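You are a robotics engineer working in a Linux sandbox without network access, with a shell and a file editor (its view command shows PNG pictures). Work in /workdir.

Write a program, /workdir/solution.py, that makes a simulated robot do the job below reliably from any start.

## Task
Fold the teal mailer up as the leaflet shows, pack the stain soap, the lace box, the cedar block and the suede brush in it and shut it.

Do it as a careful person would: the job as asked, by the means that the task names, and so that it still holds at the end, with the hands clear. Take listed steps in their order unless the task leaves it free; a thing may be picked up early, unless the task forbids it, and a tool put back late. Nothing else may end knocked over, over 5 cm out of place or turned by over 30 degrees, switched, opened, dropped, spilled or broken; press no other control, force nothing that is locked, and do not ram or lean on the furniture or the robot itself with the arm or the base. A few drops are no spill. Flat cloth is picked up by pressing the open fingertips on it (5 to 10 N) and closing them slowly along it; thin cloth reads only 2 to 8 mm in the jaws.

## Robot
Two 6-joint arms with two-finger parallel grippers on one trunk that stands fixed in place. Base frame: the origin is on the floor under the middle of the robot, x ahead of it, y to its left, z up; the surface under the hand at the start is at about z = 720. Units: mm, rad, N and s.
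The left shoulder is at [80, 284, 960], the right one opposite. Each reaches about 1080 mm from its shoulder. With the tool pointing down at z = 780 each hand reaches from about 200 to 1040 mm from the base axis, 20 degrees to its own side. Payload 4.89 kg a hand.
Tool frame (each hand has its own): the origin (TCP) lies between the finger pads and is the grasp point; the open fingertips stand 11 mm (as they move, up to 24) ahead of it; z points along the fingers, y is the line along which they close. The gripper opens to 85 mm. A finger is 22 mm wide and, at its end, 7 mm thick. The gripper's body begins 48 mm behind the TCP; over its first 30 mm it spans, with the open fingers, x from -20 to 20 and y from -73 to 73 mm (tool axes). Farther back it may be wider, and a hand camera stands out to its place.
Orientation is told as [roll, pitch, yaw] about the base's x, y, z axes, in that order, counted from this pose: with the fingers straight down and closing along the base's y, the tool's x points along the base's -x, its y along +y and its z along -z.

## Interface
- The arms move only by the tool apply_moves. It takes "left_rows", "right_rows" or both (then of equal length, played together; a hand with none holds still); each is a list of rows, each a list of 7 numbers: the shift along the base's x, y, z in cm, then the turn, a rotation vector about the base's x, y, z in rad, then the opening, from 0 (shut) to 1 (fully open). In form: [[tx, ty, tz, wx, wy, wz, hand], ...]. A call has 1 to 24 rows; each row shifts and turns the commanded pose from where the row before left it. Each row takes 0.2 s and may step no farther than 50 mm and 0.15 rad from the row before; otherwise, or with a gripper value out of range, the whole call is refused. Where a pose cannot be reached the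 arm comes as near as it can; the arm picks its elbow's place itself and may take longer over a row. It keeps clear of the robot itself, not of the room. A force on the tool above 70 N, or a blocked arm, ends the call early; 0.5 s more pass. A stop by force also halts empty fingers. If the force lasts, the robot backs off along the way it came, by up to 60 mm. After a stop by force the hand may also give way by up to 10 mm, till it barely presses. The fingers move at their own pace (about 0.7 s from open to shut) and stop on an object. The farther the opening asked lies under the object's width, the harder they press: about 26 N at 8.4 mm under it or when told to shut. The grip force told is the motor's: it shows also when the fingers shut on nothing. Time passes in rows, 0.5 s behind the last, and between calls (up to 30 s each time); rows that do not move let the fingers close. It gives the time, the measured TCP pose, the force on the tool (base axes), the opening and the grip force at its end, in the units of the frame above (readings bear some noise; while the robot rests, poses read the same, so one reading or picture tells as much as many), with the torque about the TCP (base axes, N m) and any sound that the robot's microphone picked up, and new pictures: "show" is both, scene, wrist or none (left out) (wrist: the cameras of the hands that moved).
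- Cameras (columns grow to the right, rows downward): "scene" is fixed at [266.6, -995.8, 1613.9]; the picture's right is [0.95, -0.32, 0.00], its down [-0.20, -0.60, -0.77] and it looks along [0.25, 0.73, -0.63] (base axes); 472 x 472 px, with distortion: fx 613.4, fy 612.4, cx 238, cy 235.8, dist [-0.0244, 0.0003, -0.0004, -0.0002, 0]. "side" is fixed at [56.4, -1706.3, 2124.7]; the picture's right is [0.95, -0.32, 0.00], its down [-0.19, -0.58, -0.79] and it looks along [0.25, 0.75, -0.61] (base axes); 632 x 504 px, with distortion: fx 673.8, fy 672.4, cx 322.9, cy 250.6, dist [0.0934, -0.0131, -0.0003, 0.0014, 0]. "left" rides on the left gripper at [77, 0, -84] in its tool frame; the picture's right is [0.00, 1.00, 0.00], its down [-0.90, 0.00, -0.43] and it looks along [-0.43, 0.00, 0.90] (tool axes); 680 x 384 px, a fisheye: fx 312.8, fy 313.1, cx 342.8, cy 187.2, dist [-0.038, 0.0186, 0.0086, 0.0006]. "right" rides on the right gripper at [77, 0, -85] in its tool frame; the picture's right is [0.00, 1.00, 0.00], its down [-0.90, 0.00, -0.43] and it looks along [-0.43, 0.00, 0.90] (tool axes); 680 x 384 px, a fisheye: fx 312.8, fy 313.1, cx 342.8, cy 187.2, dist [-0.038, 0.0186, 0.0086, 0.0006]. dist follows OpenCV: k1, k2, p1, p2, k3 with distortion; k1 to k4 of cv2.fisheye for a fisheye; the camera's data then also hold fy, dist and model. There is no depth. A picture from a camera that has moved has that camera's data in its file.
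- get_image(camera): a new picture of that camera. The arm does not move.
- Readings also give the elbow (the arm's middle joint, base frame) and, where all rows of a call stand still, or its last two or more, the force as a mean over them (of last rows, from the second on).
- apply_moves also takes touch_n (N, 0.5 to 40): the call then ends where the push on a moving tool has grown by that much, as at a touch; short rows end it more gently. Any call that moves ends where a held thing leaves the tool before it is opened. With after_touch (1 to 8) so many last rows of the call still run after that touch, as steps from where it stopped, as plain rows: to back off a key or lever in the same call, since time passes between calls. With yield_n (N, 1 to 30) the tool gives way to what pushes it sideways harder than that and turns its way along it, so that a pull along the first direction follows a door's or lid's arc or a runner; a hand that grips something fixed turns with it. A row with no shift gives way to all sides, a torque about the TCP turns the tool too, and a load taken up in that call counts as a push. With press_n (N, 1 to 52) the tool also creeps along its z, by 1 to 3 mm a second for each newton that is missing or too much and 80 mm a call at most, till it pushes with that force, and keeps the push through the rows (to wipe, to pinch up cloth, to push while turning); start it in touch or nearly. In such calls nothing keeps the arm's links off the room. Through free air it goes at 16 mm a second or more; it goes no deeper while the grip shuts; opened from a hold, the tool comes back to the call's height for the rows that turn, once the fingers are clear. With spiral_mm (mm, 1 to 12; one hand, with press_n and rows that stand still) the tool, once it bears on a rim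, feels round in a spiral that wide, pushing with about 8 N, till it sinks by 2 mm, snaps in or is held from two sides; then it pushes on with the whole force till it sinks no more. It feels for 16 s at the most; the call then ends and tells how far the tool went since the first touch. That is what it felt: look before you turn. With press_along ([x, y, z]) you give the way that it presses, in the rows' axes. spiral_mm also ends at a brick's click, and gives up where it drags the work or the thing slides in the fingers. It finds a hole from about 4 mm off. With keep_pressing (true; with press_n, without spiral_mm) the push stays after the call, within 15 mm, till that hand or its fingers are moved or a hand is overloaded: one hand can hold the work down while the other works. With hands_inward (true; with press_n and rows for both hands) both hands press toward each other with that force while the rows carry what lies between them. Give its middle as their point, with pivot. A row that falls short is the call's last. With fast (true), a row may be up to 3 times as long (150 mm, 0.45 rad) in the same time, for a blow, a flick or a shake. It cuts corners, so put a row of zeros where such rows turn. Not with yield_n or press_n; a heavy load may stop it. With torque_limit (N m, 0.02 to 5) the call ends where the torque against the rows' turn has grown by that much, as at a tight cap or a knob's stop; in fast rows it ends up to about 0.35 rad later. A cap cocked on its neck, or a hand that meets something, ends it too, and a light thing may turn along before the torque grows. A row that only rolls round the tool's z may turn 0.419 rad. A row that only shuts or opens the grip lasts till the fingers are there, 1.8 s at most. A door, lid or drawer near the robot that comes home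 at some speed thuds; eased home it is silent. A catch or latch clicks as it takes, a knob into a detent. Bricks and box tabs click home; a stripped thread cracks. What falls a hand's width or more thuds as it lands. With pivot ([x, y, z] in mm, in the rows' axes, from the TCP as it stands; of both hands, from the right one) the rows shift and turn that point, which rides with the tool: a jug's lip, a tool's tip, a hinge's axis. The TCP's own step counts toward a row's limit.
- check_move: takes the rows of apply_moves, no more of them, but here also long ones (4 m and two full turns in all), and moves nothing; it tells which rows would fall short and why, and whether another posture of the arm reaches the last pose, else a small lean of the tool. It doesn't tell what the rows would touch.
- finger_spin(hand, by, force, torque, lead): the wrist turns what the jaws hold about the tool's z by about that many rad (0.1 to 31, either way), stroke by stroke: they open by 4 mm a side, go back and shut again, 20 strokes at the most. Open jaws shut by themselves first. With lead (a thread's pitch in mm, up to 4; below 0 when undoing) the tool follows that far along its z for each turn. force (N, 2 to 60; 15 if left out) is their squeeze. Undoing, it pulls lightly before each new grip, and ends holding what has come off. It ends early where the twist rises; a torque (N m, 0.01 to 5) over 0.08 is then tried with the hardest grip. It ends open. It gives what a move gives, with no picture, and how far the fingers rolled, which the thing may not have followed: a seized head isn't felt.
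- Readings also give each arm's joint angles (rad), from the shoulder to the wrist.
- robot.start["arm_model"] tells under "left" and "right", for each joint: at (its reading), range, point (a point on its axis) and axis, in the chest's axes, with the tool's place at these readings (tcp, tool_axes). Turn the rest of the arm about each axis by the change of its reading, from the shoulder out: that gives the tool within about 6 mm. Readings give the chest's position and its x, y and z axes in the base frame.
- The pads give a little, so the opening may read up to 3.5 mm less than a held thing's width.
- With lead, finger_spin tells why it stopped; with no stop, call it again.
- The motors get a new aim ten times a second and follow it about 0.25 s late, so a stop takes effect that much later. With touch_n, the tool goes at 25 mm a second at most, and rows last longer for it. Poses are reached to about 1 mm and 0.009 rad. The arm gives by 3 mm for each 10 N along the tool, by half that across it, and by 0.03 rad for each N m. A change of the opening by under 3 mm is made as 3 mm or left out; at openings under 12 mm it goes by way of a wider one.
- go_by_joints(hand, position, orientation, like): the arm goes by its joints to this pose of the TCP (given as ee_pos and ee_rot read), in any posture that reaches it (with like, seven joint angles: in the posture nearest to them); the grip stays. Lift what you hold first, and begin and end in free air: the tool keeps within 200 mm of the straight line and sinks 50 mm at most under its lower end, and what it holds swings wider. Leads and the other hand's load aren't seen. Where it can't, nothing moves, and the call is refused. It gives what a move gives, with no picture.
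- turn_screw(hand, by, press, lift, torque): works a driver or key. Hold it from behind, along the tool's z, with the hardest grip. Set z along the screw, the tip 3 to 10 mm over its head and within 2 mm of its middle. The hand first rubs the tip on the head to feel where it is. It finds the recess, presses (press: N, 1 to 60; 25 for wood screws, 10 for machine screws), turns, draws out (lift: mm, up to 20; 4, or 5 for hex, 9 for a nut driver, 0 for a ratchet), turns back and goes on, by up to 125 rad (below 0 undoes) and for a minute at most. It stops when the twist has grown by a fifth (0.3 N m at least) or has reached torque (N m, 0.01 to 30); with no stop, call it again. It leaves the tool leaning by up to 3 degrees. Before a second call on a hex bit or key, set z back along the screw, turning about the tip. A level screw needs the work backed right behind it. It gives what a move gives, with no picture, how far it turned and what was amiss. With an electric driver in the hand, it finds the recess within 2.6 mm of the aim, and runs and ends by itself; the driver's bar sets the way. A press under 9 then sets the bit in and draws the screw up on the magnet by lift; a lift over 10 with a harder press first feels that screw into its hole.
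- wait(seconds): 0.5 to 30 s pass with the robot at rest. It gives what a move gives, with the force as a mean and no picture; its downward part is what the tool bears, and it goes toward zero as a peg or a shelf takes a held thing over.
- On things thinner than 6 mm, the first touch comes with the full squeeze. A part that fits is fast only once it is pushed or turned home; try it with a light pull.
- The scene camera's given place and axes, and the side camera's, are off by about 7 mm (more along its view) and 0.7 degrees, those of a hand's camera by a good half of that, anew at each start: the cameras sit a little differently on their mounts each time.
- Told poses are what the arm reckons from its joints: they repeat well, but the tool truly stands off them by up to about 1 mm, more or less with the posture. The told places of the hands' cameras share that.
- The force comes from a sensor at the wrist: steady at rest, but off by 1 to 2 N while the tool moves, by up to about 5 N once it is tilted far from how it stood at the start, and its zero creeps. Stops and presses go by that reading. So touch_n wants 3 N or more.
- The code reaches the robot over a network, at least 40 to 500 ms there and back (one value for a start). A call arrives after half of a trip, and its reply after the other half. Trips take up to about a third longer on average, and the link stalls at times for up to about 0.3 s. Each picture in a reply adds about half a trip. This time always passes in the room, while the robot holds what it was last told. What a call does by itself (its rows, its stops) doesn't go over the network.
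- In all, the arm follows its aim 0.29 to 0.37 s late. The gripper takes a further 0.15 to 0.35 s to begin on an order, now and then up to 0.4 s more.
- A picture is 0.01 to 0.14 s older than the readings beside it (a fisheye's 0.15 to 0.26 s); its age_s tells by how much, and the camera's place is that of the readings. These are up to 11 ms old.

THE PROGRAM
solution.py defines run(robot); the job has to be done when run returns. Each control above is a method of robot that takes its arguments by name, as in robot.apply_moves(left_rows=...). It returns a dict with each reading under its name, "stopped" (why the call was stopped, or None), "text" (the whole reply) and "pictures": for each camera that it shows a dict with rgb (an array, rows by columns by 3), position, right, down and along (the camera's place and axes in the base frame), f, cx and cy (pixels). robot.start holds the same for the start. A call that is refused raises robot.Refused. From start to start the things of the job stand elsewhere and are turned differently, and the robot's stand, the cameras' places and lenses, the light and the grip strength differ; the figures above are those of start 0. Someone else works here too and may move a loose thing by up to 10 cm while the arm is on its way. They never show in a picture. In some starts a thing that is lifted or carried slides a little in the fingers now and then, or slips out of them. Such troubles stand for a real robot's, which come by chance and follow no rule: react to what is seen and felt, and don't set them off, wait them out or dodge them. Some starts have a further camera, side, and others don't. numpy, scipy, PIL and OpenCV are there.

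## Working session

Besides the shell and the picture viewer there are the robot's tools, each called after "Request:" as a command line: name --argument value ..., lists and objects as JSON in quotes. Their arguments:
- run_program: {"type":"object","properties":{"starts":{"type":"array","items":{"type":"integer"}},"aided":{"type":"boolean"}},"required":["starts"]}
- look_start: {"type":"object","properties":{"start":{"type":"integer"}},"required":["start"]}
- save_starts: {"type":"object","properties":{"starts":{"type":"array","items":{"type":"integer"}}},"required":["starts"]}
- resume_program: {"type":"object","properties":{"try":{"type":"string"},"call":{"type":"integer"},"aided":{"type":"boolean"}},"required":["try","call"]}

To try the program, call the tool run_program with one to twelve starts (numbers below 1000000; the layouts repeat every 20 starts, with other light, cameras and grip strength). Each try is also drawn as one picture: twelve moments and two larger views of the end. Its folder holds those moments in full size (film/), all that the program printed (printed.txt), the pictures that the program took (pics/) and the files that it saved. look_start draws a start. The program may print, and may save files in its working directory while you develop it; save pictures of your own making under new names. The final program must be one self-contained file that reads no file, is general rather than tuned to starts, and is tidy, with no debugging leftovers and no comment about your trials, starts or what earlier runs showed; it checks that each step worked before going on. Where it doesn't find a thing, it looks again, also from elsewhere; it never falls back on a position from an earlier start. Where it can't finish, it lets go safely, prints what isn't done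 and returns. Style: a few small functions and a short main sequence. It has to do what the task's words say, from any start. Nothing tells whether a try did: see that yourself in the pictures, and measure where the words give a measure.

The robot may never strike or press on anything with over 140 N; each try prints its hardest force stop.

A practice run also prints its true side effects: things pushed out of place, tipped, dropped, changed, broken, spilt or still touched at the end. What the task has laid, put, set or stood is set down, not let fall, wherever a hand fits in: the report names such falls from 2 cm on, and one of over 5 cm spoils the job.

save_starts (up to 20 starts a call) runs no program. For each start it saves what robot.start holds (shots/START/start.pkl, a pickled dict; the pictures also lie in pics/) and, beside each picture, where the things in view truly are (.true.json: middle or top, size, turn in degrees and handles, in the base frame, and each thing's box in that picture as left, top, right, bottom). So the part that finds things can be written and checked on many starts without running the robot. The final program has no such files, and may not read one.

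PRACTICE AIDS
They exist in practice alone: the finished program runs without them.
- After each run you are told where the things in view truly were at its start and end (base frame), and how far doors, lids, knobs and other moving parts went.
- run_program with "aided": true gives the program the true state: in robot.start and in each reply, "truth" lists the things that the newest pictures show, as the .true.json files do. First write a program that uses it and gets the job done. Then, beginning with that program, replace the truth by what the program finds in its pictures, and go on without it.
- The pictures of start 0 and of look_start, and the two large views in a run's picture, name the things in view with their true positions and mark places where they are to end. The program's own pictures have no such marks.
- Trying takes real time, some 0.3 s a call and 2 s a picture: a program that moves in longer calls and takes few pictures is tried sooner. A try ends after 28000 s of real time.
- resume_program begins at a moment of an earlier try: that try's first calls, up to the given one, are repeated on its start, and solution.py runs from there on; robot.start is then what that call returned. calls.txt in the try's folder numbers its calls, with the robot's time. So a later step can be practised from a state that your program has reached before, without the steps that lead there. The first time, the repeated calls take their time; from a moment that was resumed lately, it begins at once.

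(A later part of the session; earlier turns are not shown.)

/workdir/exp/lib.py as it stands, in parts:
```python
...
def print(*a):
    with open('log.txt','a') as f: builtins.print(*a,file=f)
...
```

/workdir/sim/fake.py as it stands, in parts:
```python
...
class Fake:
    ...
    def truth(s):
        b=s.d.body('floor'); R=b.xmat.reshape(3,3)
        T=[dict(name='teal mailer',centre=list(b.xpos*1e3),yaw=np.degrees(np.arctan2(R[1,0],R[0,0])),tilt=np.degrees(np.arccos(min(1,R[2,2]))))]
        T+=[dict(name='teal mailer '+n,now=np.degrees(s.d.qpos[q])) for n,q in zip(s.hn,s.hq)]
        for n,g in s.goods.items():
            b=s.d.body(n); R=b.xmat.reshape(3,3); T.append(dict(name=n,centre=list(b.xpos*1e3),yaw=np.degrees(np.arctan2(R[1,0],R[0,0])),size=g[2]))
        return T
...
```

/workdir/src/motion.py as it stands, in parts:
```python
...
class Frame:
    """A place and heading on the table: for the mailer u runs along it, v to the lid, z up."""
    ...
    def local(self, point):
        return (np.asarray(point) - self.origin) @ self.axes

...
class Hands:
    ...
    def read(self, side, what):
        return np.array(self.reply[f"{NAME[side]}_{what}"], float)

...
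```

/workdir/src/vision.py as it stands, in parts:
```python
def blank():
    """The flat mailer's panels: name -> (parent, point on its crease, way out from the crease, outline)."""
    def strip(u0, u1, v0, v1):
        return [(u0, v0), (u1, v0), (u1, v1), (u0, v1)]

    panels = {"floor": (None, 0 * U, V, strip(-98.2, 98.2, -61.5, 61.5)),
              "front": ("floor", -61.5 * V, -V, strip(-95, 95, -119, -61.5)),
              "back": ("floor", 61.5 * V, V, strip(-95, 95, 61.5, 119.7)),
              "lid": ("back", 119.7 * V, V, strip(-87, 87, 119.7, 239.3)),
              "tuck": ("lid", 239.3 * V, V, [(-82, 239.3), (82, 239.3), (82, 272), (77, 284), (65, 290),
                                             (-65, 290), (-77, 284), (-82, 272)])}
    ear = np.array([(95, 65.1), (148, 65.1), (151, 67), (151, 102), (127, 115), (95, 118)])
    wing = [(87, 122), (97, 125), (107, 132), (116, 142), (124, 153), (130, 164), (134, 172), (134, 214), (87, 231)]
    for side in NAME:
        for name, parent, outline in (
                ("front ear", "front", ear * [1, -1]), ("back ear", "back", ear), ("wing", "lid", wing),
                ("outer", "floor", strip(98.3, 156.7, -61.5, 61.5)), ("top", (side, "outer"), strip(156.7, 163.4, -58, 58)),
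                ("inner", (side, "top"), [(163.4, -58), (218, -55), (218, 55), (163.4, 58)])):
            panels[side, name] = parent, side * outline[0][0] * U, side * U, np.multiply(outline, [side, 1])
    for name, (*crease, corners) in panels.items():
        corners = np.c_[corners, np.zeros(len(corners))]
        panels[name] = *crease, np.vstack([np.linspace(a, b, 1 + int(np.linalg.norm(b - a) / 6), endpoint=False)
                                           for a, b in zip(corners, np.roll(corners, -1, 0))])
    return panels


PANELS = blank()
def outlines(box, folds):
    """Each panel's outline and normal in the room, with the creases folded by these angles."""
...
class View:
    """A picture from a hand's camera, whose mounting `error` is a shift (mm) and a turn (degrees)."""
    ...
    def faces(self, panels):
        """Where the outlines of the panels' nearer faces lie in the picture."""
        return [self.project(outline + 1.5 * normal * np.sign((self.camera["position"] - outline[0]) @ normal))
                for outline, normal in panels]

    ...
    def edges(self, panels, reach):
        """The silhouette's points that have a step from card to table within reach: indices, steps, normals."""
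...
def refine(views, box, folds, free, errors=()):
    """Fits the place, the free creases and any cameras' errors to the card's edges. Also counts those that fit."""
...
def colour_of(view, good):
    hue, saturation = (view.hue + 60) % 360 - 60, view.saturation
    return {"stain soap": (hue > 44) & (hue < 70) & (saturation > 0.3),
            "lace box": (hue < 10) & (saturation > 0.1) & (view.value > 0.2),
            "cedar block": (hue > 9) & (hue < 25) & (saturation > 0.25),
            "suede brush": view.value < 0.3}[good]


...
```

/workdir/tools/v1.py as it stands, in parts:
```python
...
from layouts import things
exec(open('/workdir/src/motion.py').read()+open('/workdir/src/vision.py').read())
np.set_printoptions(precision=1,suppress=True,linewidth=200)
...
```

```bash
cd /workdir; W=185 ./lg
```

```text
== 038_start14
 pushed low -1.0 t=338 |l [-224 -1 0] F[-11 1 3] g0 |r [30 -2 7] F[1 -7 43] g22 
 peeled t=344 |l [-238 -1 43] F[0 0 0] g0 |r [30 -2 7] F[2 -7 44] g22 24:13 62:13
 raised t=349 |l [-116 25 73] F[-1 -1 3] g56 |r [30 -2 7] F[1 -6 43] g22 |box [0.5 0.9] -0.1 LIW=79 LOW=74 LWT=13
 roll t=359 |l [-90 24 34] F[8 2 3] g20 |r [30 -2 7] F[1 -6 43] g22 |box [0.5 0.9] -0.1 LIW=126 LOW=90 LWT=33
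 palm t=373 |l [-93 32 18] F[1 1 22] g14 |r [31 0 7] F[3 -3 48] g22 |box [-0.5 1.9] -0.1 LIW=108 LOW=90 LWT=67
 NOTE t=385 heard: click, click
 seat t=385 |l [-96 31 16] F[-9 1 58] g10 |r [30 -1 7] F[3 -3 46] g22 CLICK
look#0 t=396 n=397 at [539 -92] -90 err [-0.2 -9.6] 0.1 moved [3 10] LID=-6/2 LOW=90/90 LWT=85/93 LIW=95/87
 pushed low -1.0 t=423 |l [-30 -2 7] F[-5 -6 46] g22 |r [230 -1 0] F[11 -2 4] g0 
 peeled t=430 |l [-30 -2 7] F[-6 -6 47] g22 |r [237 -1 44] F[0 0 0] g0 24:13 62:11
 raised t=435 |l [-30 -2 7] F[-4 -6 46] g22 |r [114 24 73] F[0 -1 4] g56 |box [1.8 -3.6] -2.9 LIW=87 LOW=90 LWT=93 RIW=70 ROW=83 RWT=13
 roll t=444 |l [-30 -2 7] F[-5 -6 46] g22 |r [93 24 37] F[0 0 11] g21 |box [1.8 -3.6] -2.9 LIW=87 LOW=90 LWT=93 RIW=138 ROW=90 RWT=17
 palm t=451 |l [-30 -1 7] F[-4 -4 45] g22 |r [96 31 20] F[5 1 27] g15 |box [1.8 -1.6] -1.9 LIW=87 LOW=90 LWT=93 RIW=124 ROW=90 RWT=49
 NOTE t=461 heard: click, click
 seat t=461 |l [-30 -1 7] F[-4 -5 46] g22 |r [98 30 17] F[10 1 45] g10 CLICK
look#1 t=473 n=332 at [548 -92] -92 err [-0.4 -10.7] 0.2 moved [-1 9] LWT=85/93 ROW=89/90
 wing t=491 |l [-103 -27 58] F[-3 -4 33] g38 |r [58 48 91] F[3 -5 0] g0 
look#2 t=502 n=392 at [549 -90] -91 err [-0.1 -10.5] 0.2 moved [-2 2] LID=-10/-1 LWT=85/93 RLW=95/100
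 wing t=518 |l [-58 50 89] F[-4 -4 0] g0 |r [105 -26 58] F[5 -3 33] g38 
look#3 t=530 n=303 at [546 -93] -94 err [-0.5 0.1] -0.0 moved [2 -3] LLW=91/93 LWT=85/92
 tuck pinched t=543 |l [-1 61 194] F[2 -1 2] g3 |r [102 -27 58] F[0 -4 33] g38 
look#4 t=563 n=294 at [547 -94] -95 err [0.2 -1.2] 0.5 moved [1 1] TF=62/66 LWT=85/92
 stain#5 h=150 mis 4 at [-367 -107] 26 err [0.6 -0.3] -0 z738
 stain#6 h=70 mis 4 at [-367 -107] 26 err [0.8 -0.3] -0 z738
 stain#7 h=45 mis 7 at [-369 -107] 26 err [0.3 1.2] -1 z738
 surface 728.6 t=580 |l [-368 -109 9] F[0 0 1] g65 |r [342 -140 260] F[0 0 0] g85 
 lifted t=584 |l [-368 -109 39] F[0 0 0] g42 |r [342 -140 260] F[0 0 1] g85 
 slid [3.9 1.8 56 ] t=586 |l [-175 -40 45] F[0 0 -1] g42 |r [342 -140 260] F[0 0 0] g85 
 down 1 t=596 |l [37 26 16] F[0 0 1] g42 |r [342 -140 260] F[0 0 0] g85 
 stain#8 h=0 mis 6 at [39 27] -1 err [-1.2 -1.2] -1 z732
 lace #9 h=150 mis 6 at [-404 -42] 20 err [-0 -0.6] -0 z737
 lace #10 h=70 mis 5 at [-405 -42] 20 err [0.1 0.1] -0 z737
 lace #11 h=45 mis 5 at [-405 -42] 20 err [0.1 0.3] -0 z737
 surface 728.5 t=618 |l [-406 -43 9] F[0 0 1] g63 |r [342 -140 260] F[0 0 0] g85 
 lifted t=622 |l [-406 -44 39] F[0 0 0] g39 |r [342 -140 260] F[0 0 0] g85 
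 slid None t=624 |l [-175 -40 46] F[0 0 0] g39 |r [343 -140 260] F[1 0 0] g85 
 down 1 t=634 |l [-41 26 15] F[0 0 1] g39 |r [342 -140 260] F[0 0 0] g85 
 lace #12 h=0 mis 7 at [-38 28] 1 err [-0.6 -1.7] 1 z731
 cedar#13 h=150 mis 5 at [-427 28] 26 err [0.1 0.9] -0 z737
 cedar#14 h=70 mis 4 at [-428 28] 26 err [0.4 1.2] -0 z737
 cedar#15 h=45 mis 5 at [-429 28] 26 err [0.5 2 ] -0 z737
 surface 728.7 t=654 |l [-429 28 9] F[0 0 1] g62 |r [342 -140 260] F[0 0 0] g85 
 lifted t=659 |l [-429 28 40] F[0 0 -1] g40 |r [342 -140 260] F[0 0 0] g85 
 slid None t=662 |l [-175 -41 46] F[0 1 0] g40 |r [342 -140 260] F[0 0 0] g85 
 down 1 t=670 |l [-41 -25 17] F[0 0 0] g40 |r [342 -140 260] F[0 0 0] g85 
 cedar#16 h=0 mis 7 at [-38 -26] -0 err [-0.5 -1.1] 0 z731
 suede#17 h=150 mis 14 at [-464 93] 19 err [-0.2 -0.2] -1 z737
 suede#18 h=70 mis 11 at [-464 93] 19 err [0.1 0.3] -1 z737
 suede#19 h=45 mis 8 at [-465 93] 20 err [-0.4 1.5] -1 z737
 surface 728.6 t=691 |l [-466 93 9] F[0 0 2] g53 |r [342 -140 260] F[0 0 0] g85 
 lifted t=695 |l [-466 93 36] F[0 0 0] g30 |r [342 -140 260] F[0 0 0] g85 
 slid None t=698 |l [-174 -41 46] F[0 0 0] g30 |r [342 -140 260] F[1 0 0] g85 
 down 1 t=706 |l [41 -23 16] F[0 -1 1] g30 |r [342 -140 260] F[0 0 0] g85 
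 suede#20 h=0 mis 23 at [-37 -25] 0 err [4.8 81.4] 1 z731
look#21 t=715 n=295 at [548 -94] -94 err [0.2 -1.1] 0.5 moved [0 1] LWT=85/92 LIW=95/87
 lid 48 t=732 |l [-15 -34 132] F[0 1 2] g72 |r [103 -27 58] F[0 -6 33] g38 
 home t=751 |l [-15 -57 58] F[-1 5 16] g52 |r [103 -26 58] F[0 -3 34] g38 
look#22 t=757 n=267 at [554 -95] -94 err [-0.4 -5.6] -0.2 moved [0 5] LID=121/? LBE=96/90 LWT=85/92 LIW=95/87 RLW=95/104
```

```bash
cd /workdir && cat > tools/vis.py <<'E'
import sys,pickle,glob,time
exec(open('/workdir/src/motion.py').read()+open('/workdir/src/vision.py').read())
np.set_printoptions(precision=1,suppress=True,linewidth=200)
def short(k):
    k=k.replace('teal mailer ',''); return ''.join(w[0] for w in k.split()).upper() if k!='lid' else 'LID'
KEYS={'FW':'front','BW':'back','LID':'lid','TF':'tuck'}
for _s,_c in((-1,'L'),(1,'R')): KEYS.update({_c+a:(_s,b) for a,b in(('FE','front ear'),('BE','back ear'),('LW','wing'),('OW','outer'),('WT','top'),('IW','inner'))})
def load(f,errors=None):
    if isinstance(f,tuple): f=glob.glob('/workdir/runs/%s/look%03d.pkl'%f)[0]
    L=pickle.load(open(f,'rb')); E=errors or L['errors']
    L['views']=[View(dict(p,rgb=cv2.imdecode(p['rgb'],1)),E[p['side']]) for p in L['pics']]
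    T=L['truth']; m=T.get('teal mailer')
    L['tbox']=m and Frame([*m['centre'][:2],720],m['yaw']); L['tf']={KEYS[short(k)]:t['now'] for k,t in T.items() if 'now' in t and short(k) in KEYS}
    return L
def err(b,t): return np.r_[b.local(t.origin)[:2],(t.yaw-b.yaw+180)%360-180]
def draw(v,box=None,folds=None,k=2,crop=None,col=(0,0,255)):
    im=cv2.resize(v.camera['rgb'][...,::-1],None,fx=k,fy=k,interpolation=cv2.INTER_CUBIC)
    if box:
        P=outlines(box,folds); F=v.faces(P)
        for f in F:
            for p in f: cv2.circle(im,tuple(np.round((p+.5)*k-.5).astype(int)),0,col,-1)
        _,S,_=v.edges(P,3)
        for p in S: cv2.circle(im,tuple(np.round((p+.5)*k-.5).astype(int)),1,(0,255,255),-1)
    return im if crop is None else im[crop[1]*k:crop[3]*k,crop[0]*k:crop[2]*k]
E
python3 - <<'E'
exec(open('/workdir/tools/vis.py').read())
R=[]
for n in (0,22):
    L=load(('038*',n)); f={**L['prior'][2],**L['tf']}
    if n==22: f.update(lid=88.5,back=91)
    R.append(np.hstack([draw(v,L['tbox'],f,2,(130,0,550,300)) for v in L['views']]))
cv2.imwrite('/workdir/out/m.png',np.vstack(R))
E
```

```text
(no output)
```

View /workdir/out/m.png

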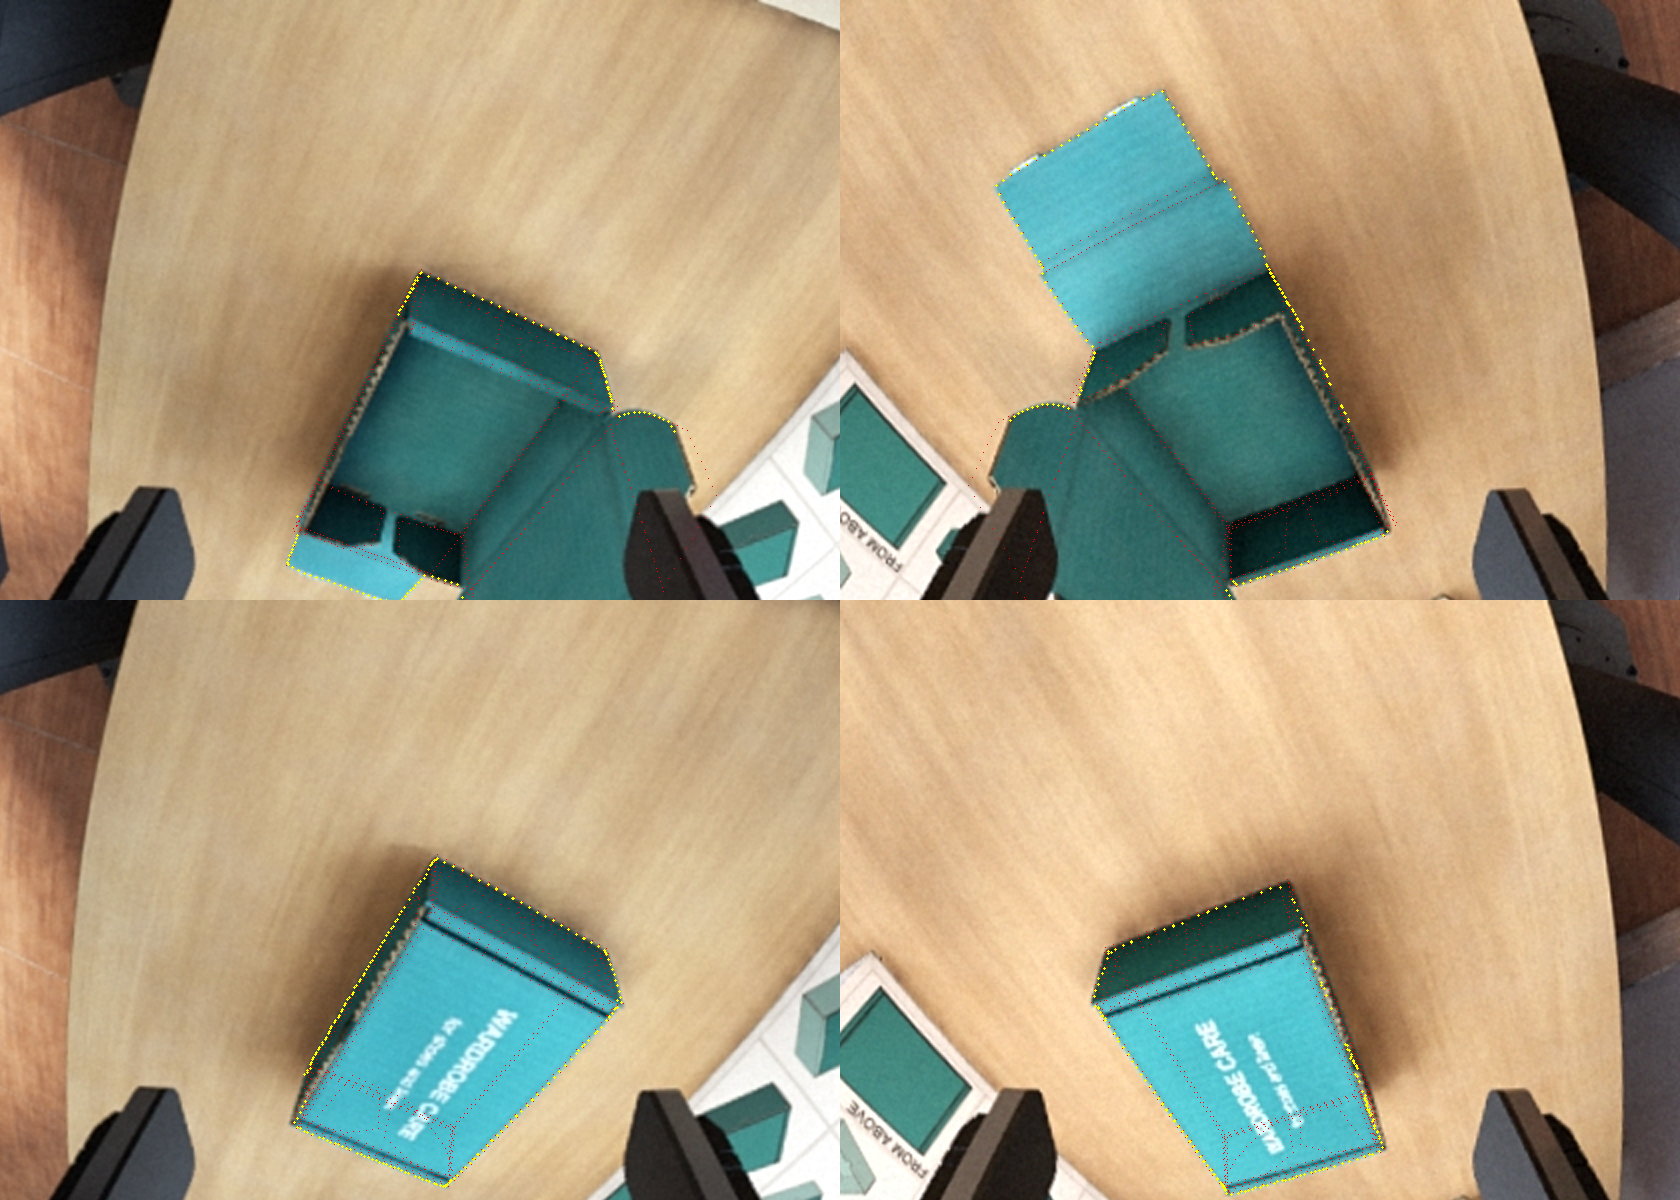

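```bash
cd /workdir && python3 - <<'E'
exec(open('/workdir/tools/vis.py').read())
F0=dict.fromkeys(PANELS,0)
for s in (14,15,4,2,6,1):
    A=load(('035_start%d'%s,0)); B=load(('035_start%d'%s,1)); t=B['tbox']
    for v,p in zip(A['views'],A['pics']): v.error=B['errors'][p['side']]
    o=''
    for v in A['views']+B['views']:
        b,_,n=refine([v],t,F0,[]); o+=' %s%d'%(err(b,t),n)
    print(s,o,'age',[round(v.camera['age_s'],2) for v in B['views']])
    # per-view camera error given true box
    o=''
    for v in A['views']+B['views']:
        e=v.error=np.zeros(6); x=np.zeros(6); sp=np.array([4,4,4,.4,.4,.4]); P=outlines(t,F0)
        for reach in (10,5,3):
            f,S,N=v.edges(P,reach)
            def mis(x):
                e[:]=x; return np.r_[((np.vstack(v.faces(P))[f]-S)*N).sum(1),x/sp]
            x=least_squares(mis,x,loss='cauchy',f_scale=1).x
        r=mis(x)[:-6]; o+=' %s %.2f/%.2f'%(x,np.median(r),np.median(abs(r)))
    print('    ',o)
ims=[]
for n in (8,12,16,20,19,7):
    L=load(('038*',n)); v=L['views'][0]; im=v.camera['rgb'][...,::-1].copy(); im[::2,::2][colour_of(v,L['good'])[::2,::2]]=(255,0,255); ims.append(im[:,90:590])
cv2.imwrite('/workdir/out/m.png',np.vstack([np.hstack(ims[:3]),np.hstack(ims[3:])]))
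E
ls runs/038_start14/pics | grep left.png | tr '\n' ' '
```

```text
14  [-0.1  0.4  0.5]292 [-0.3 -0.2  0.3]285 [-1.6  0.2  0.6]274 [-1.9 -0.2  0.3]246 [-0.9 -0.2  0.5]278 [-1.6 -0.1  0.3]245 age [0.19, 0.16, 0.18, 0.16]
      [ 3.2 -0.3  9.5  0.2 -0.2 -0.5] -0.05/0.22 [-0.5  1.5  8.  -0.1  0.4 -0.5] -0.04/0.19 [ 5.1  1.5 10.1 -0.1 -0.2 -0.5] -0.01/0.28 [-4.5 -1.2  6.2 -0.4  0.5 -0.4] 0.01/0.22 [ 4.8  0.6 10.2 -0.1 -0.2 -0.5] -0.03/0.34 [-3.8 -1.2  7.1 -0.4  0.5 -0.4] -0.03/0.25
15  [ 0.5 -1.6  0.2]252 [ 0.6 -1.7  0.1]193 [ 0.3 -1.6  0.2]269 [ 0.6 -1.9  0.2]211 [ 0.6 -1.9  0.2]273 [ 0.5 -1.6  0.2]225 age [0.23, 0.2, 0.23, 0.17]
      [ 0.2  0.1 -4.4  0.3  0.7 -0.3] -0.01/0.23 [-0.4  1.9  2.4 -0.5  0.  -0.1] -0.04/0.16 [ 3.  -0.2 -4.   0.5  0.4 -0.5] -0.03/0.32 [ 0.7  2.3  4.3 -0.6 -0.3 -0.3] -0.05/0.24 [ 4.1 -1.7 -3.4  0.4  0.3 -0.6] -0.06/0.30 [ 1.6  2.4  4.2 -0.6 -0.4 -0.3] -0.06/0.29
4  [-0.6  0.5 -0.3]298 [-0.1  0.7 -0.2]254 [-0.2  1.1 -0.2]282 [-0.1  0.5 -0.1]250 [-0.2 -0.7 -0.2]267 [-0.   0.1 -0.1]209 age [0.2, 0.2, 0.2, 0.2]
      [-6.1  2.2  4.  -0.2  0.6  0.5] -0.05/0.23 [ 4.9  3.   2.  -0.1 -0.2  0. ] -0.03/0.22 [-1.2  3.8  5.2  0.2  0.1  0.3] -0.05/0.27 [ 3.4  6.   4.1  0.2 -0.1 -0.1] -0.08/0.29 [-1.6  3.5  5.   0.2 -0.1  0.2] -0.08/0.29 [2.9 7.  3.7 0.4 0.  0.1] -0.09/0.36
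2  [-0.2  0.1 -0.2]271 [-0.6 -0.2 -0.2]230 [-1.3  0.3 -0.2]274 [-1.2  0.2 -0.2]278 [-0.6  0.  -0.2]291 [-0.8 -0.1 -0.2]263 age [0.24, 0.18, 0.22, 0.2]
      [ -1.   -1.2 -10.7  -0.2   0.    0.4] -0.05/0.17 [-0.3  1.3  2.  -0.1 -0.2  0.3] -0.06/0.25 [ 0.  -0.2 -8.7  0.   0.1  0.5] -0.03/0.27 [-0.5  4.6  1.9  0.2 -0.2  0.3] -0.02/0.25 [-0.7  1.1 -9.7  0.1  0.1  0.5] -0.01/0.28 [-0.2  3.8  2.3  0.1 -0.2  0.3] -0.06/0.28
6  [ 0.1  1.5 -1.1]220 [ 0.6  1.5 -1. ]282 [ 1.1  2.1 -1.1]281 [ 0.9  1.4 -0.9]282 [ 0.1 -0.2 -1.1]264 [ 0.7  1.2 -1. ]262 age [0.25, 0.2, 0.22, 0.2]
      [-2.1  5.2  4.9 -0.3  0.3  0.4] -0.07/0.17 [ 2.6  0.1  2.2 -0.1 -0.1  0.1] -0.10/0.28 [-0.7  6.7  5.2  0.6 -0.   0.3] -0.03/0.26 [ 2.5  7.  -3.1  0.6 -0.3 -0. ] -0.04/0.23 [-1.4  5.6  4.9  0.6 -0.2  0.2] -0.03/0.30 [ 1.7  6.  -2.9  0.6 -0.2 -0. ] -0.07/0.28
1  [-0.8  0.  -0.4]275 [-1.   0.2 -0.5]269 [-0.7  0.9 -0.4]282 [-0.5  0.6 -0.4]271 [-0.6 -0.9 -0.4]266 [-0.8 -0.3 -0.4]264 age [0.23, 0.22, 0.21, 0.2]
      [-6.1  6.1  3.1  0.2  0.4  0.5] -0.02/0.19 [ 4.3 -1.1 -1.3 -0.6 -0.5  0.5] -0.04/0.25 [ 0.5  4.5  3.7  0.3 -0.2  0.2] -0.05/0.22 [ 4.2  3.5  0.2 -0.3 -0.5  0.4] -0.05/0.29 [-0.6  4.1  4.2  0.2 -0.3  0.2] -0.05/0.25 [ 4.9  4.4 -0.3 -0.1 -0.5  0.4] -0.05/0.34
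193_left.png 198_left.png 207_left.png 223_left.png 248_left.png 253_left.png 258_left.png 272_left.png 287_left.png 301_left.png 316_left.png 321_left.png 323_left.png 325_left.png 332_left.png 339_left.png 343_left.png 345_left.png 347_left.png 354_left.png 361_left.png 365_left.png 367_left.png 369_left.png 376_left.png 383_left.png 387_left.png 389_left.png 392_left.png 398_left.png 405_left.png 407_left.png 431_left.png 
```

View /workdir/out/m.png

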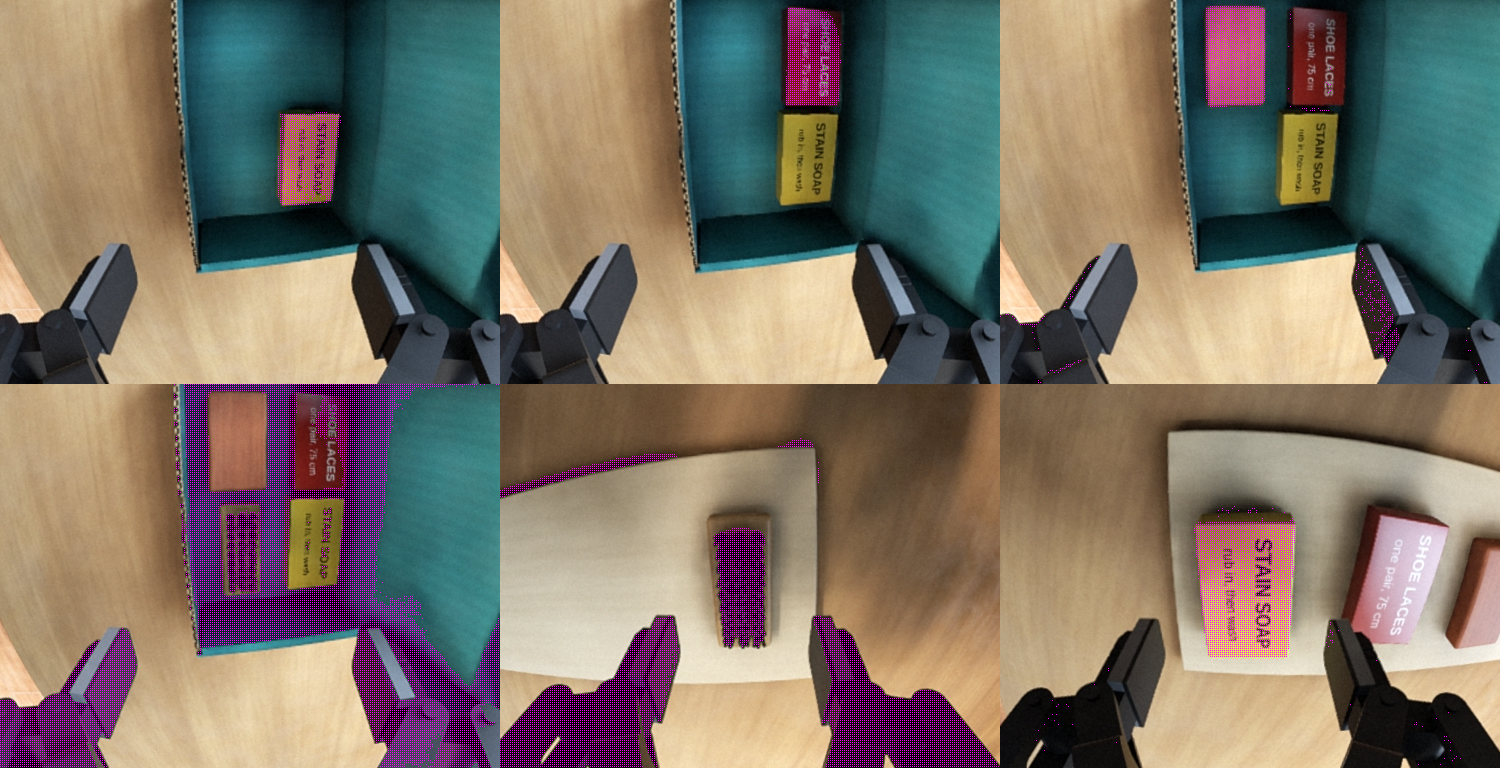

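```bash
cd /workdir && ls && cat mk && cat lg && wc -l src/*.py && cat src/motion.py
```

```text
__pycache__
exp
lg
mk
out
pics
runs
shots
sim
solution.py
src
start0
tools
#!/bin/bash
cd /workdir; cat src/motion.py src/vision.py src/job.py src/lid.py src/dev.py ${1:+exp/state.py exp/$1.py} > solution.py; python3 -m py_compile solution.py
#!/bin/bash
N=${1:-$(ls /workdir/runs | tail -1 | cut -c1-3)}
for D in /workdir/runs/${N}_start${2:-*}; do echo "== $(basename $D)"; cat $(find $D -name log.txt) | grep -v 'held thing' | grep -E "${G:-.}" | sed 's/\[ */[/g; s/  */ /g; s/\. / /g; s/\.\]/]/g' | cut -c1-${W:-200}; tail -1 $D/printed.txt | cut -c1-200; done
    76 src/dev.py
    49 src/dev_v2.py
   340 src/job.py
   246 src/job_v1.py
   246 src/job_v2.py
   221 src/lid.py
   124 src/lid_v1.py
   124 src/lid_v2.py
   145 src/motion.py
   120 src/motion_v1.py
   127 src/motion_v2.py
   198 src/vision.py
   183 src/vision_v2.py
  2199 total
import re
from contextlib import suppress

import cv2
import numpy as np
from scipy.optimize import least_squares
from scipy.spatial.transform import Rotation

LEFT, RIGHT = -1, 1
NAME = {LEFT: "left", RIGHT: "right"}
U, V, Z = np.eye(3)
DOWN = np.diag([-1.0, 1.0, -1.0])
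OPEN = 85.0
TABLE, BOARD = 720.0, 729.0
WOOD = np.float32([0.68, 0.55, 0.40])
# name: size of its coloured patch, width, height of the fingertips over its base, place in the mailer
GOODS = {"stain soap": ((75, 44), 42, 6, (41, 31)), "lace box": ((73, 42), 40, 6, (-41, 32)),
         "cedar block": ((72, 42), 40, 6, (-41, -26)), "suede brush": ((64, 25), 30, 2, (41, -23))}
SEEN = {}


class Failed(Exception):
    """A step that cannot be finished."""


def turn(axis, degrees):
    return Rotation.from_rotvec(np.radians(degrees) * np.asarray(axis, float)).as_matrix()


def polar(first, second, degrees):
    """The unit vector that lies so many degrees from the first towards the second."""
    return first * np.cos(np.radians(degrees)) + second * np.sin(np.radians(degrees))


def finger_reach(gap):
    """How far the fingertips stand ahead of the TCP at this opening."""
    return np.sqrt(57.5 ** 2 - (gap / 2 - 5.5) ** 2) - 33


class Frame:
    """A place and heading on the table: for the mailer u runs along it, v to the lid, z up."""

    def __init__(self, origin, yaw):
        self.origin, self.yaw, self.axes = np.array(origin, float), yaw, turn(Z, yaw)

    def world(self, point):
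        return self.origin + np.asarray(point) @ self.axes.T

    def local(self, point):
        return (np.asarray(point) - self.origin) @ self.axes

    def pose(self, tip, gap=0.0, yaw=0.0, lean=0 * U, pad=0 * U):
        """A hand pose with the fingertips' middle, or the tip of the pad on side `pad`, at `tip`.

        At yaw 0 the fingers close along u. The hand's body leans towards `lean` (degrees)."""
        axes = turn(np.cross(Z, lean), 1) @ turn(Z, 90 + yaw) @ DOWN
        offset = axes @ [0, np.sign(axes[:, 1] @ pad) * gap / 2, finger_reach(gap)]
        return self.world(tip - offset), self.axes @ axes, gap


class Hands:
    """Moves both hands through lists of poses (TCP, axes, opening)."""

    def __init__(self, robot):
        self.robot, self.reply, self.clicks = robot, robot.start, 0
        self.aim = {side: self.pose(side) for side in NAME}

    def read(self, side, what):
        return np.array(self.reply[f"{NAME[side]}_{what}"], float)

    def pose(self, side):
        axes = Rotation.from_euler("xyz", self.read(side, "ee_rot")).as_matrix() @ DOWN
        return self.read(side, "ee_pos"), axes, float(np.clip(self.read(side, "finger_gap"), 0, OPEN))

    def force(self, side):
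        return self.read(side, "contact_force")

    def rows(self, ways, step):
        """Cuts the ways into rows, and tells which leg each row belongs to."""
        rows, legs = {side: [] for side in ways}, []
        for leg in range(max(map(len, ways.values()))):
            steps = {}
            for side, way in ways.items():
                (p0, r0, g0), (p1, r1, g1) = self.aim[side], way[min(leg, len(way) - 1)]
                steps[side] = p1 - p0, Rotation.from_matrix(r1 @ r0.T).as_rotvec(), g0, g1
                self.aim[side] = p1, r1, g1
            count = 1 + int(max(max(np.linalg.norm(d) / step, np.linalg.norm(w) / 0.145)
                                for d, w, _, _ in steps.values()))
            legs += [leg] * count
            for side, (d, w, g0, g1) in steps.items():
                rows[side] += [[*(d / count / 10).tolist(), *(w / count).tolist(), float(g / OPEN)]
                               for g in np.linspace(g0, g1, count + 1)[1:]]
        return rows, legs

    def move(self, ways, step=45.0, **options):
        """Plays the hands' ways together. True if a touch ended them."""
        (rows, legs), done = self.rows(ways, step), 0
        while done < len(legs):
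            self.reply = self.robot.apply_moves(**{NAME[side] + "_rows": rows[side][done:done + 24] for side in ways}, **options)
            self.clicks += self.reply["text"].count("click")
            note(self.reply)
            why = self.reply["stopped"]
            short = re.search(r"row (\d+):.*short by ([\d.]+) mm", self.reply["text"])
            if not why and (not short or float(short.group(2)) < 3):
                done += int(short.group(1)) if short else 24
                continue
            self.recover(ways, why)
            if why and "as was asked" in why:
                return True
            if not why or "left the tool" not in why:
                raise Failed(why or "a place is out of reach")
            leg = legs[done + int(re.search(r"row (\d+)", why).group(1)) - 1]
            return self.move({side: way[min(leg, len(way) - 1):] for side, way in ways.items()}, step, **options)
        return False

    def settle(self, *sides):
        """Takes the measured poses as the hands' aims."""
        self.aim.update({side: (*self.pose(side)[:2], self.aim[side][2]) for side in sides})

    def recover(self, moving, stopped):
        """A stop makes both hands aim where they are: the one that held still takes up its push again."""
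        wanted = dict(self.aim)
        self.settle(*(NAME if stopped else moving))
        for side in NAME:
            if side not in moving and np.linalg.norm(wanted[side][0] - self.aim[side][0]) > 2.5:
                self.go(side, wanted[side], step=4)

    def go(self, side, *poses, **options):
        return self.move({side: poses}, **options)

    def shifted(self, side, shift, gap=None):
        position, axes, opening = self.aim[side]
        return position + shift, axes, opening if gap is None else gap

    def push(self, side, zero, *loads):
        """Moves a hand on until it pushes with each load (way, newtons). False if it meets nothing."""
        for _ in range(10):
            missing = [newtons + (self.force(side) - zero) @ way for way, newtons in loads]
            if all(abs(lack) < 1.2 + 0.04 * newtons for lack, (_, newtons) in zip(missing, loads)):
                return True
            self.go(side, self.shifted(side, sum(way * np.clip(0.3 * lack, -3, 3) for lack, (way, _) in zip(missing, loads))))
        return False

    def wait(self, seconds):
        self.reply = self.robot.wait(seconds=seconds)
```

```bash
cd /workdir && cat src/vision.py
```

```text
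def blank():
    """The flat mailer's panels: name -> (parent, point on its crease, way out from the crease, outline)."""
    def strip(u0, u1, v0, v1):
        return [(u0, v0), (u1, v0), (u1, v1), (u0, v1)]

    panels = {"floor": (None, 0 * U, V, strip(-98.2, 98.2, -61.5, 61.5)),
              "front": ("floor", -61.5 * V, -V, strip(-95, 95, -119, -61.5)),
              "back": ("floor", 61.5 * V, V, strip(-95, 95, 61.5, 119.7)),
              "lid": ("back", 119.7 * V, V, strip(-87, 87, 119.7, 239.3)),
              "tuck": ("lid", 239.3 * V, V, [(-82, 239.3), (82, 239.3), (82, 272), (77, 284), (65, 290),
                                             (-65, 290), (-77, 284), (-82, 272)])}
    ear = np.array([(95, 65.1), (148, 65.1), (151, 67), (151, 102), (127, 115), (95, 118)])
    wing = [(87, 122), (97, 125), (107, 132), (116, 142), (124, 153), (130, 164), (134, 172), (134, 214), (87, 231)]
    for side in NAME:
        for name, parent, outline in (
                ("front ear", "front", ear * [1, -1]), ("back ear", "back", ear), ("wing", "lid", wing),
                ("outer", "floor", strip(98.3, 156.7, -61.5, 61.5)), ("top", (side, "outer"), strip(156.7, 163.4, -58, 58)),
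                ("inner", (side, "top"), [(163.4, -58), (218, -55), (218, 55), (163.4, 58)])):
            panels[side, name] = parent, side * outline[0][0] * U, side * U, np.multiply(outline, [side, 1])
    for name, (*crease, corners) in panels.items():
        corners = np.c_[corners, np.zeros(len(corners))]
        panels[name] = *crease, np.vstack([np.linspace(a, b, 1 + int(np.linalg.norm(b - a) / 6), endpoint=False)
                                           for a, b in zip(corners, np.roll(corners, -1, 0))])
    return panels


PANELS = blank()


def outlines(box, folds):
    """Each panel's outline and normal in the room, with the creases folded by these angles."""
    places = {None: (box.axes, box.world(1.5 * Z))}
    for name, (parent, point, out, outline) in PANELS.items():
        axes, origin = places[parent]
        folded = axes @ turn(np.cross(out, Z), folds.get(name, 0))
        places[name] = folded, origin + (axes - folded) @ point
    return [(places[name][1] + panel[3] @ places[name][0].T, places[name][0][:, 2]) for name, panel in PANELS.items()]


def sample(image, pixels):
    flat = pixels.reshape(-1, pixels.shape[-2], 2).astype(np.float32)
    return cv2.remap(image, flat, None, cv2.INTER_LINEAR).reshape(pixels.shape[:-1])


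class View:
    """A picture from a hand's camera, whose mounting `error` is a shift (mm) and a turn (degrees)."""

    def __init__(self, picture, error):
        self.camera, self.error = picture, error
        rgb = cv2.GaussianBlur(picture["rgb"].astype(np.float32) / 255, (0, 0), 0.7)
        hue, saturation, value = cv2.split(cv2.cvtColor(rgb, cv2.COLOR_RGB2HSV))
        wood = (hue > 20) & (hue < 50) & (saturation > 0.2) & (value > 0.2)
        if wood.mean() > 0.05:
            rgb *= WOOD / np.median(rgb[wood], axis=0)
        self.hue, self.saturation, self.value = cv2.split(cv2.cvtColor(rgb, cv2.COLOR_RGB2HSV))
        self.tint = rgb @ np.float32([-1, 0.5, 0.5])
        self.teal = (self.hue > 160) & (self.hue < 198) & (self.saturation > 0.25) & (self.tint > 0.04)
        self.warm = (self.hue < 70) & (self.saturation > 0.12) & (self.value > 0.2)
        self.evidence = self.teal.astype(np.float32) - self.warm

    def project(self, points):
        camera = self.camera
        axes = np.array([camera["right"], camera["down"], camera["along"]])
        seen = ((points - camera["position"]) @ axes.T - self.error[:3]) @ turn(self.error[3:], 1)
        radius = np.hypot(seen[..., 0], seen[..., 1]) + 1e-9
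        angle = np.minimum(np.arctan2(radius, seen[..., 2]), 1.5)
        bent = angle * np.polyval([*camera["dist"][::-1], 1], angle ** 2)
        return seen[..., :2] * (bent / radius)[..., None] * [camera["f"], camera["fy"]] + [camera["cx"], camera["cy"]]

    def faces(self, panels):
        """Where the outlines of the panels' nearer faces lie in the picture."""
        return [self.project(outline + 1.5 * normal * np.sign((self.camera["position"] - outline[0]) @ normal))
                for outline, normal in panels]

    def silhouette(self, faces):
        mask = np.zeros(self.teal.shape, np.uint8)
        for face in faces:
            cv2.fillPoly(mask, [np.round(8 * face).astype(np.int32)], 1, shift=3)
        return mask

    def edges(self, panels, reach):
        """The silhouette's points that have a step from card to table within reach: indices, steps, normals."""
        faces = self.faces(panels)
        points, mask = np.vstack(faces), self.silhouette(faces)
        normals = np.vstack([np.roll(face, 1, 0) - np.roll(face, -1, 0) for face in faces])[:, ::-1] * [1, -1]
        normals /= np.linalg.norm(normals, axis=1, keepdims=True) + 1e-9
        normals *= sample(mask, points - 2 * normals)[:, None] - 1.0 * sample(mask, points + 2 * normals)[:, None]
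        steps = np.arange(-reach - 3, reach + 3.1, 0.5)
        lines = points[:, None] + steps[:, None] * normals[:, None]
        tint, evidence = sample(self.tint, lines), sample(self.evidence, lines)
        fall = np.maximum(tint[:, 5:-7] - tint[:, 7:-5], 0) * (evidence[:, :-12] > 0.5) * (evidence[:, 12:] < -0.5)
        nearest = steps[6:-6][np.argmax(fall / (1 + (steps[6:-6] / reach) ** 2), axis=1)]
        fall *= abs(steps[6:-6] - nearest[:, None]) <= 2
        found = np.flatnonzero(fall.sum(1) > 0.05)
        offsets = fall[found] @ steps[6:-6] / fall[found].sum(1)
        return found, points[found] + offsets[:, None] * normals[found], normals[found]

    def plan(self, mask, centre, half, pitch):
        """The mask as seen from above on the level of `centre`, and the place of its first cell."""
        span = np.arange(-half, half, pitch)
        points = centre + span[None, :, None] * U + span[:, None, None] * V
        return (sample(np.float32(mask), self.project(points)) > 0.5).astype(np.uint8), points[0, 0]


def search(views, box, folds, reach, swing):
    """The place, within reach (mm) and swing (degrees) of the given one, that covers the most card."""
    panels = outlines(Frame(0 * U, 0), folds)
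    points = np.vstack([0.85 * outline + 0.15 * outline.mean(0) for outline, _ in panels])[::6]
    while reach > 5:
        span, best = np.linspace(-reach, reach, 19), []
        origins = box.origin + (span[:, None, None] * U + span[:, None] * V).reshape(-1, 1, 3)
        for yaw in box.yaw + np.linspace(-swing, swing, 11 + 2 * int(swing / 12)):
            spots = origins + points @ turn(Z, yaw).T
            scores = sum(sample(view.evidence, view.project(spots)).sum(1) for view in views)
            best.append((scores.max(), yaw, *origins[scores.argmax(), 0]))
        _, yaw, *origin = max(best)
        box, reach, swing = Frame(origin, yaw), reach / 4, min(swing / 3, 15)
    return box


def agreement(views, box, folds):
    """How well the folded model covers the card, and only the card, in the pictures."""
    panels = outlines(box, folds)
    return sum((view.evidence * view.silhouette(view.faces(panels))).sum() for view in views)


def refine(views, box, folds, free, errors=()):
    """Fits the place, the free creases and any cameras' errors to the card's edges. Also counts those that fit."""
    def model(x):
        for error, values in zip(errors, x[3 + len(free):].reshape(-1, 6)):
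            error[:] = values
        return Frame(box.origin + [*x[:2], 0], box.yaw + x[2]), {**folds, **{k: folds[k] + a for k, a in zip(free, x[3:])}}

    def misfit(x):
        panels = outlines(*model(x))
        return np.concatenate([((np.vstack(view.faces(panels))[found] - steps) * normals).sum(1)
                               for view, (found, steps, normals) in zip(views, matches)] + [x / spread])

    spread = np.array([30, 30, 10] + [8] * len(free) + [3, 3, 3, 0.3, 0.3, 0.3] * len(errors))
    x = np.zeros(len(spread))
    for reach in (14, 7, 3):
        matches = [view.edges(outlines(*model(x)), reach) for view in views]
        x = least_squares(misfit, x, loss="cauchy", f_scale=reach / 5, x_scale=spread, max_nfev=8).x
    return *model(x), (abs(misfit(x)[:-len(x)]) < 1.2).sum()


def locate(views, box, folds, unsure):
    """The mailer's place and folds that fit the pictures best, starting from what is believed."""
    def likeliest(place, guess, crease):
        angles = guess[crease] + np.arange(-120, 121, 10)
        return max(angles[abs(angles - 40) < 75], key=lambda a: agreement(views, place, {**guess, crease: a}) - 4 * abs(a - guess[crease]))

    fits, free = [], [*{"front", "back", "lid", "tuck", *unsure}]
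    for place in box, search(views, box, folds, 120, 30):
        guess = dict(folds)
        for crease in unsure:
            guess[crease] = likeliest(place, guess, crease)
        fits.append(refine(views, place, guess, free))
    return max(fits, key=lambda fit: fit[2])


def colour_of(view, good):
    hue, saturation = (view.hue + 60) % 360 - 60, view.saturation
    return {"stain soap": (hue > 44) & (hue < 70) & (saturation > 0.3),
            "lace box": (hue < 10) & (saturation > 0.1) & (view.value > 0.2),
            "cedar block": (hue > 9) & (hue < 25) & (saturation > 0.25),
            "suede brush": view.value < 0.3}[good]


def find_good(views, good, centre, half):
    """The frame of the patch with the good's colour that is nearest to its size, or None."""
    size, pitch, found = GOODS[good][0], 1 + half // 250, []
    for view in views:
        mask, corner = view.plan(colour_of(view, good), centre, half, pitch)
        kernel = np.ones((1 + 2 * (2 // pitch),) * 2)
        mask = cv2.morphologyEx(cv2.morphologyEx(mask, cv2.MORPH_CLOSE, kernel), cv2.MORPH_OPEN, kernel)
        for patch in cv2.findContours(mask, cv2.RETR_LIST, cv2.CHAIN_APPROX_SIMPLE)[0]:
            middle, sides, yaw = cv2.minAreaRect(patch)
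            misfit = abs(pitch * np.sort(sides)[::-1] - size).sum() + 30 * (1 - cv2.contourArea(patch) / (1 + np.prod(sides)))
            found.append((misfit, *(corner[:2] + pitch * np.array(middle)), (yaw + 90 * (sides[1] > sides[0])) % 180 - 180))
    if found and min(found)[0] < 30:
        _, x, y, yaw = min(found)
        SEEN[good] = min(found)[0]
        return Frame([x, y, centre[2]], yaw)
    return None


def leaflet_foot(views, box):
    """How far ahead the leaflet begins, judged by its teal drawings."""
    foot = np.inf
    for view in views:
        card = cv2.dilate(view.silhouette(view.faces(outlines(box, {}))), np.ones((15, 15)))
        mask, corner = view.plan(view.teal & (card == 0), box.origin + 450 * U, 330, 4)
        columns = np.flatnonzero(cv2.erode(mask, np.ones((3, 3))).any(0))
        foot = min([foot, *(corner[0] + 4 * columns[:1] - 25)])
    return foot
```

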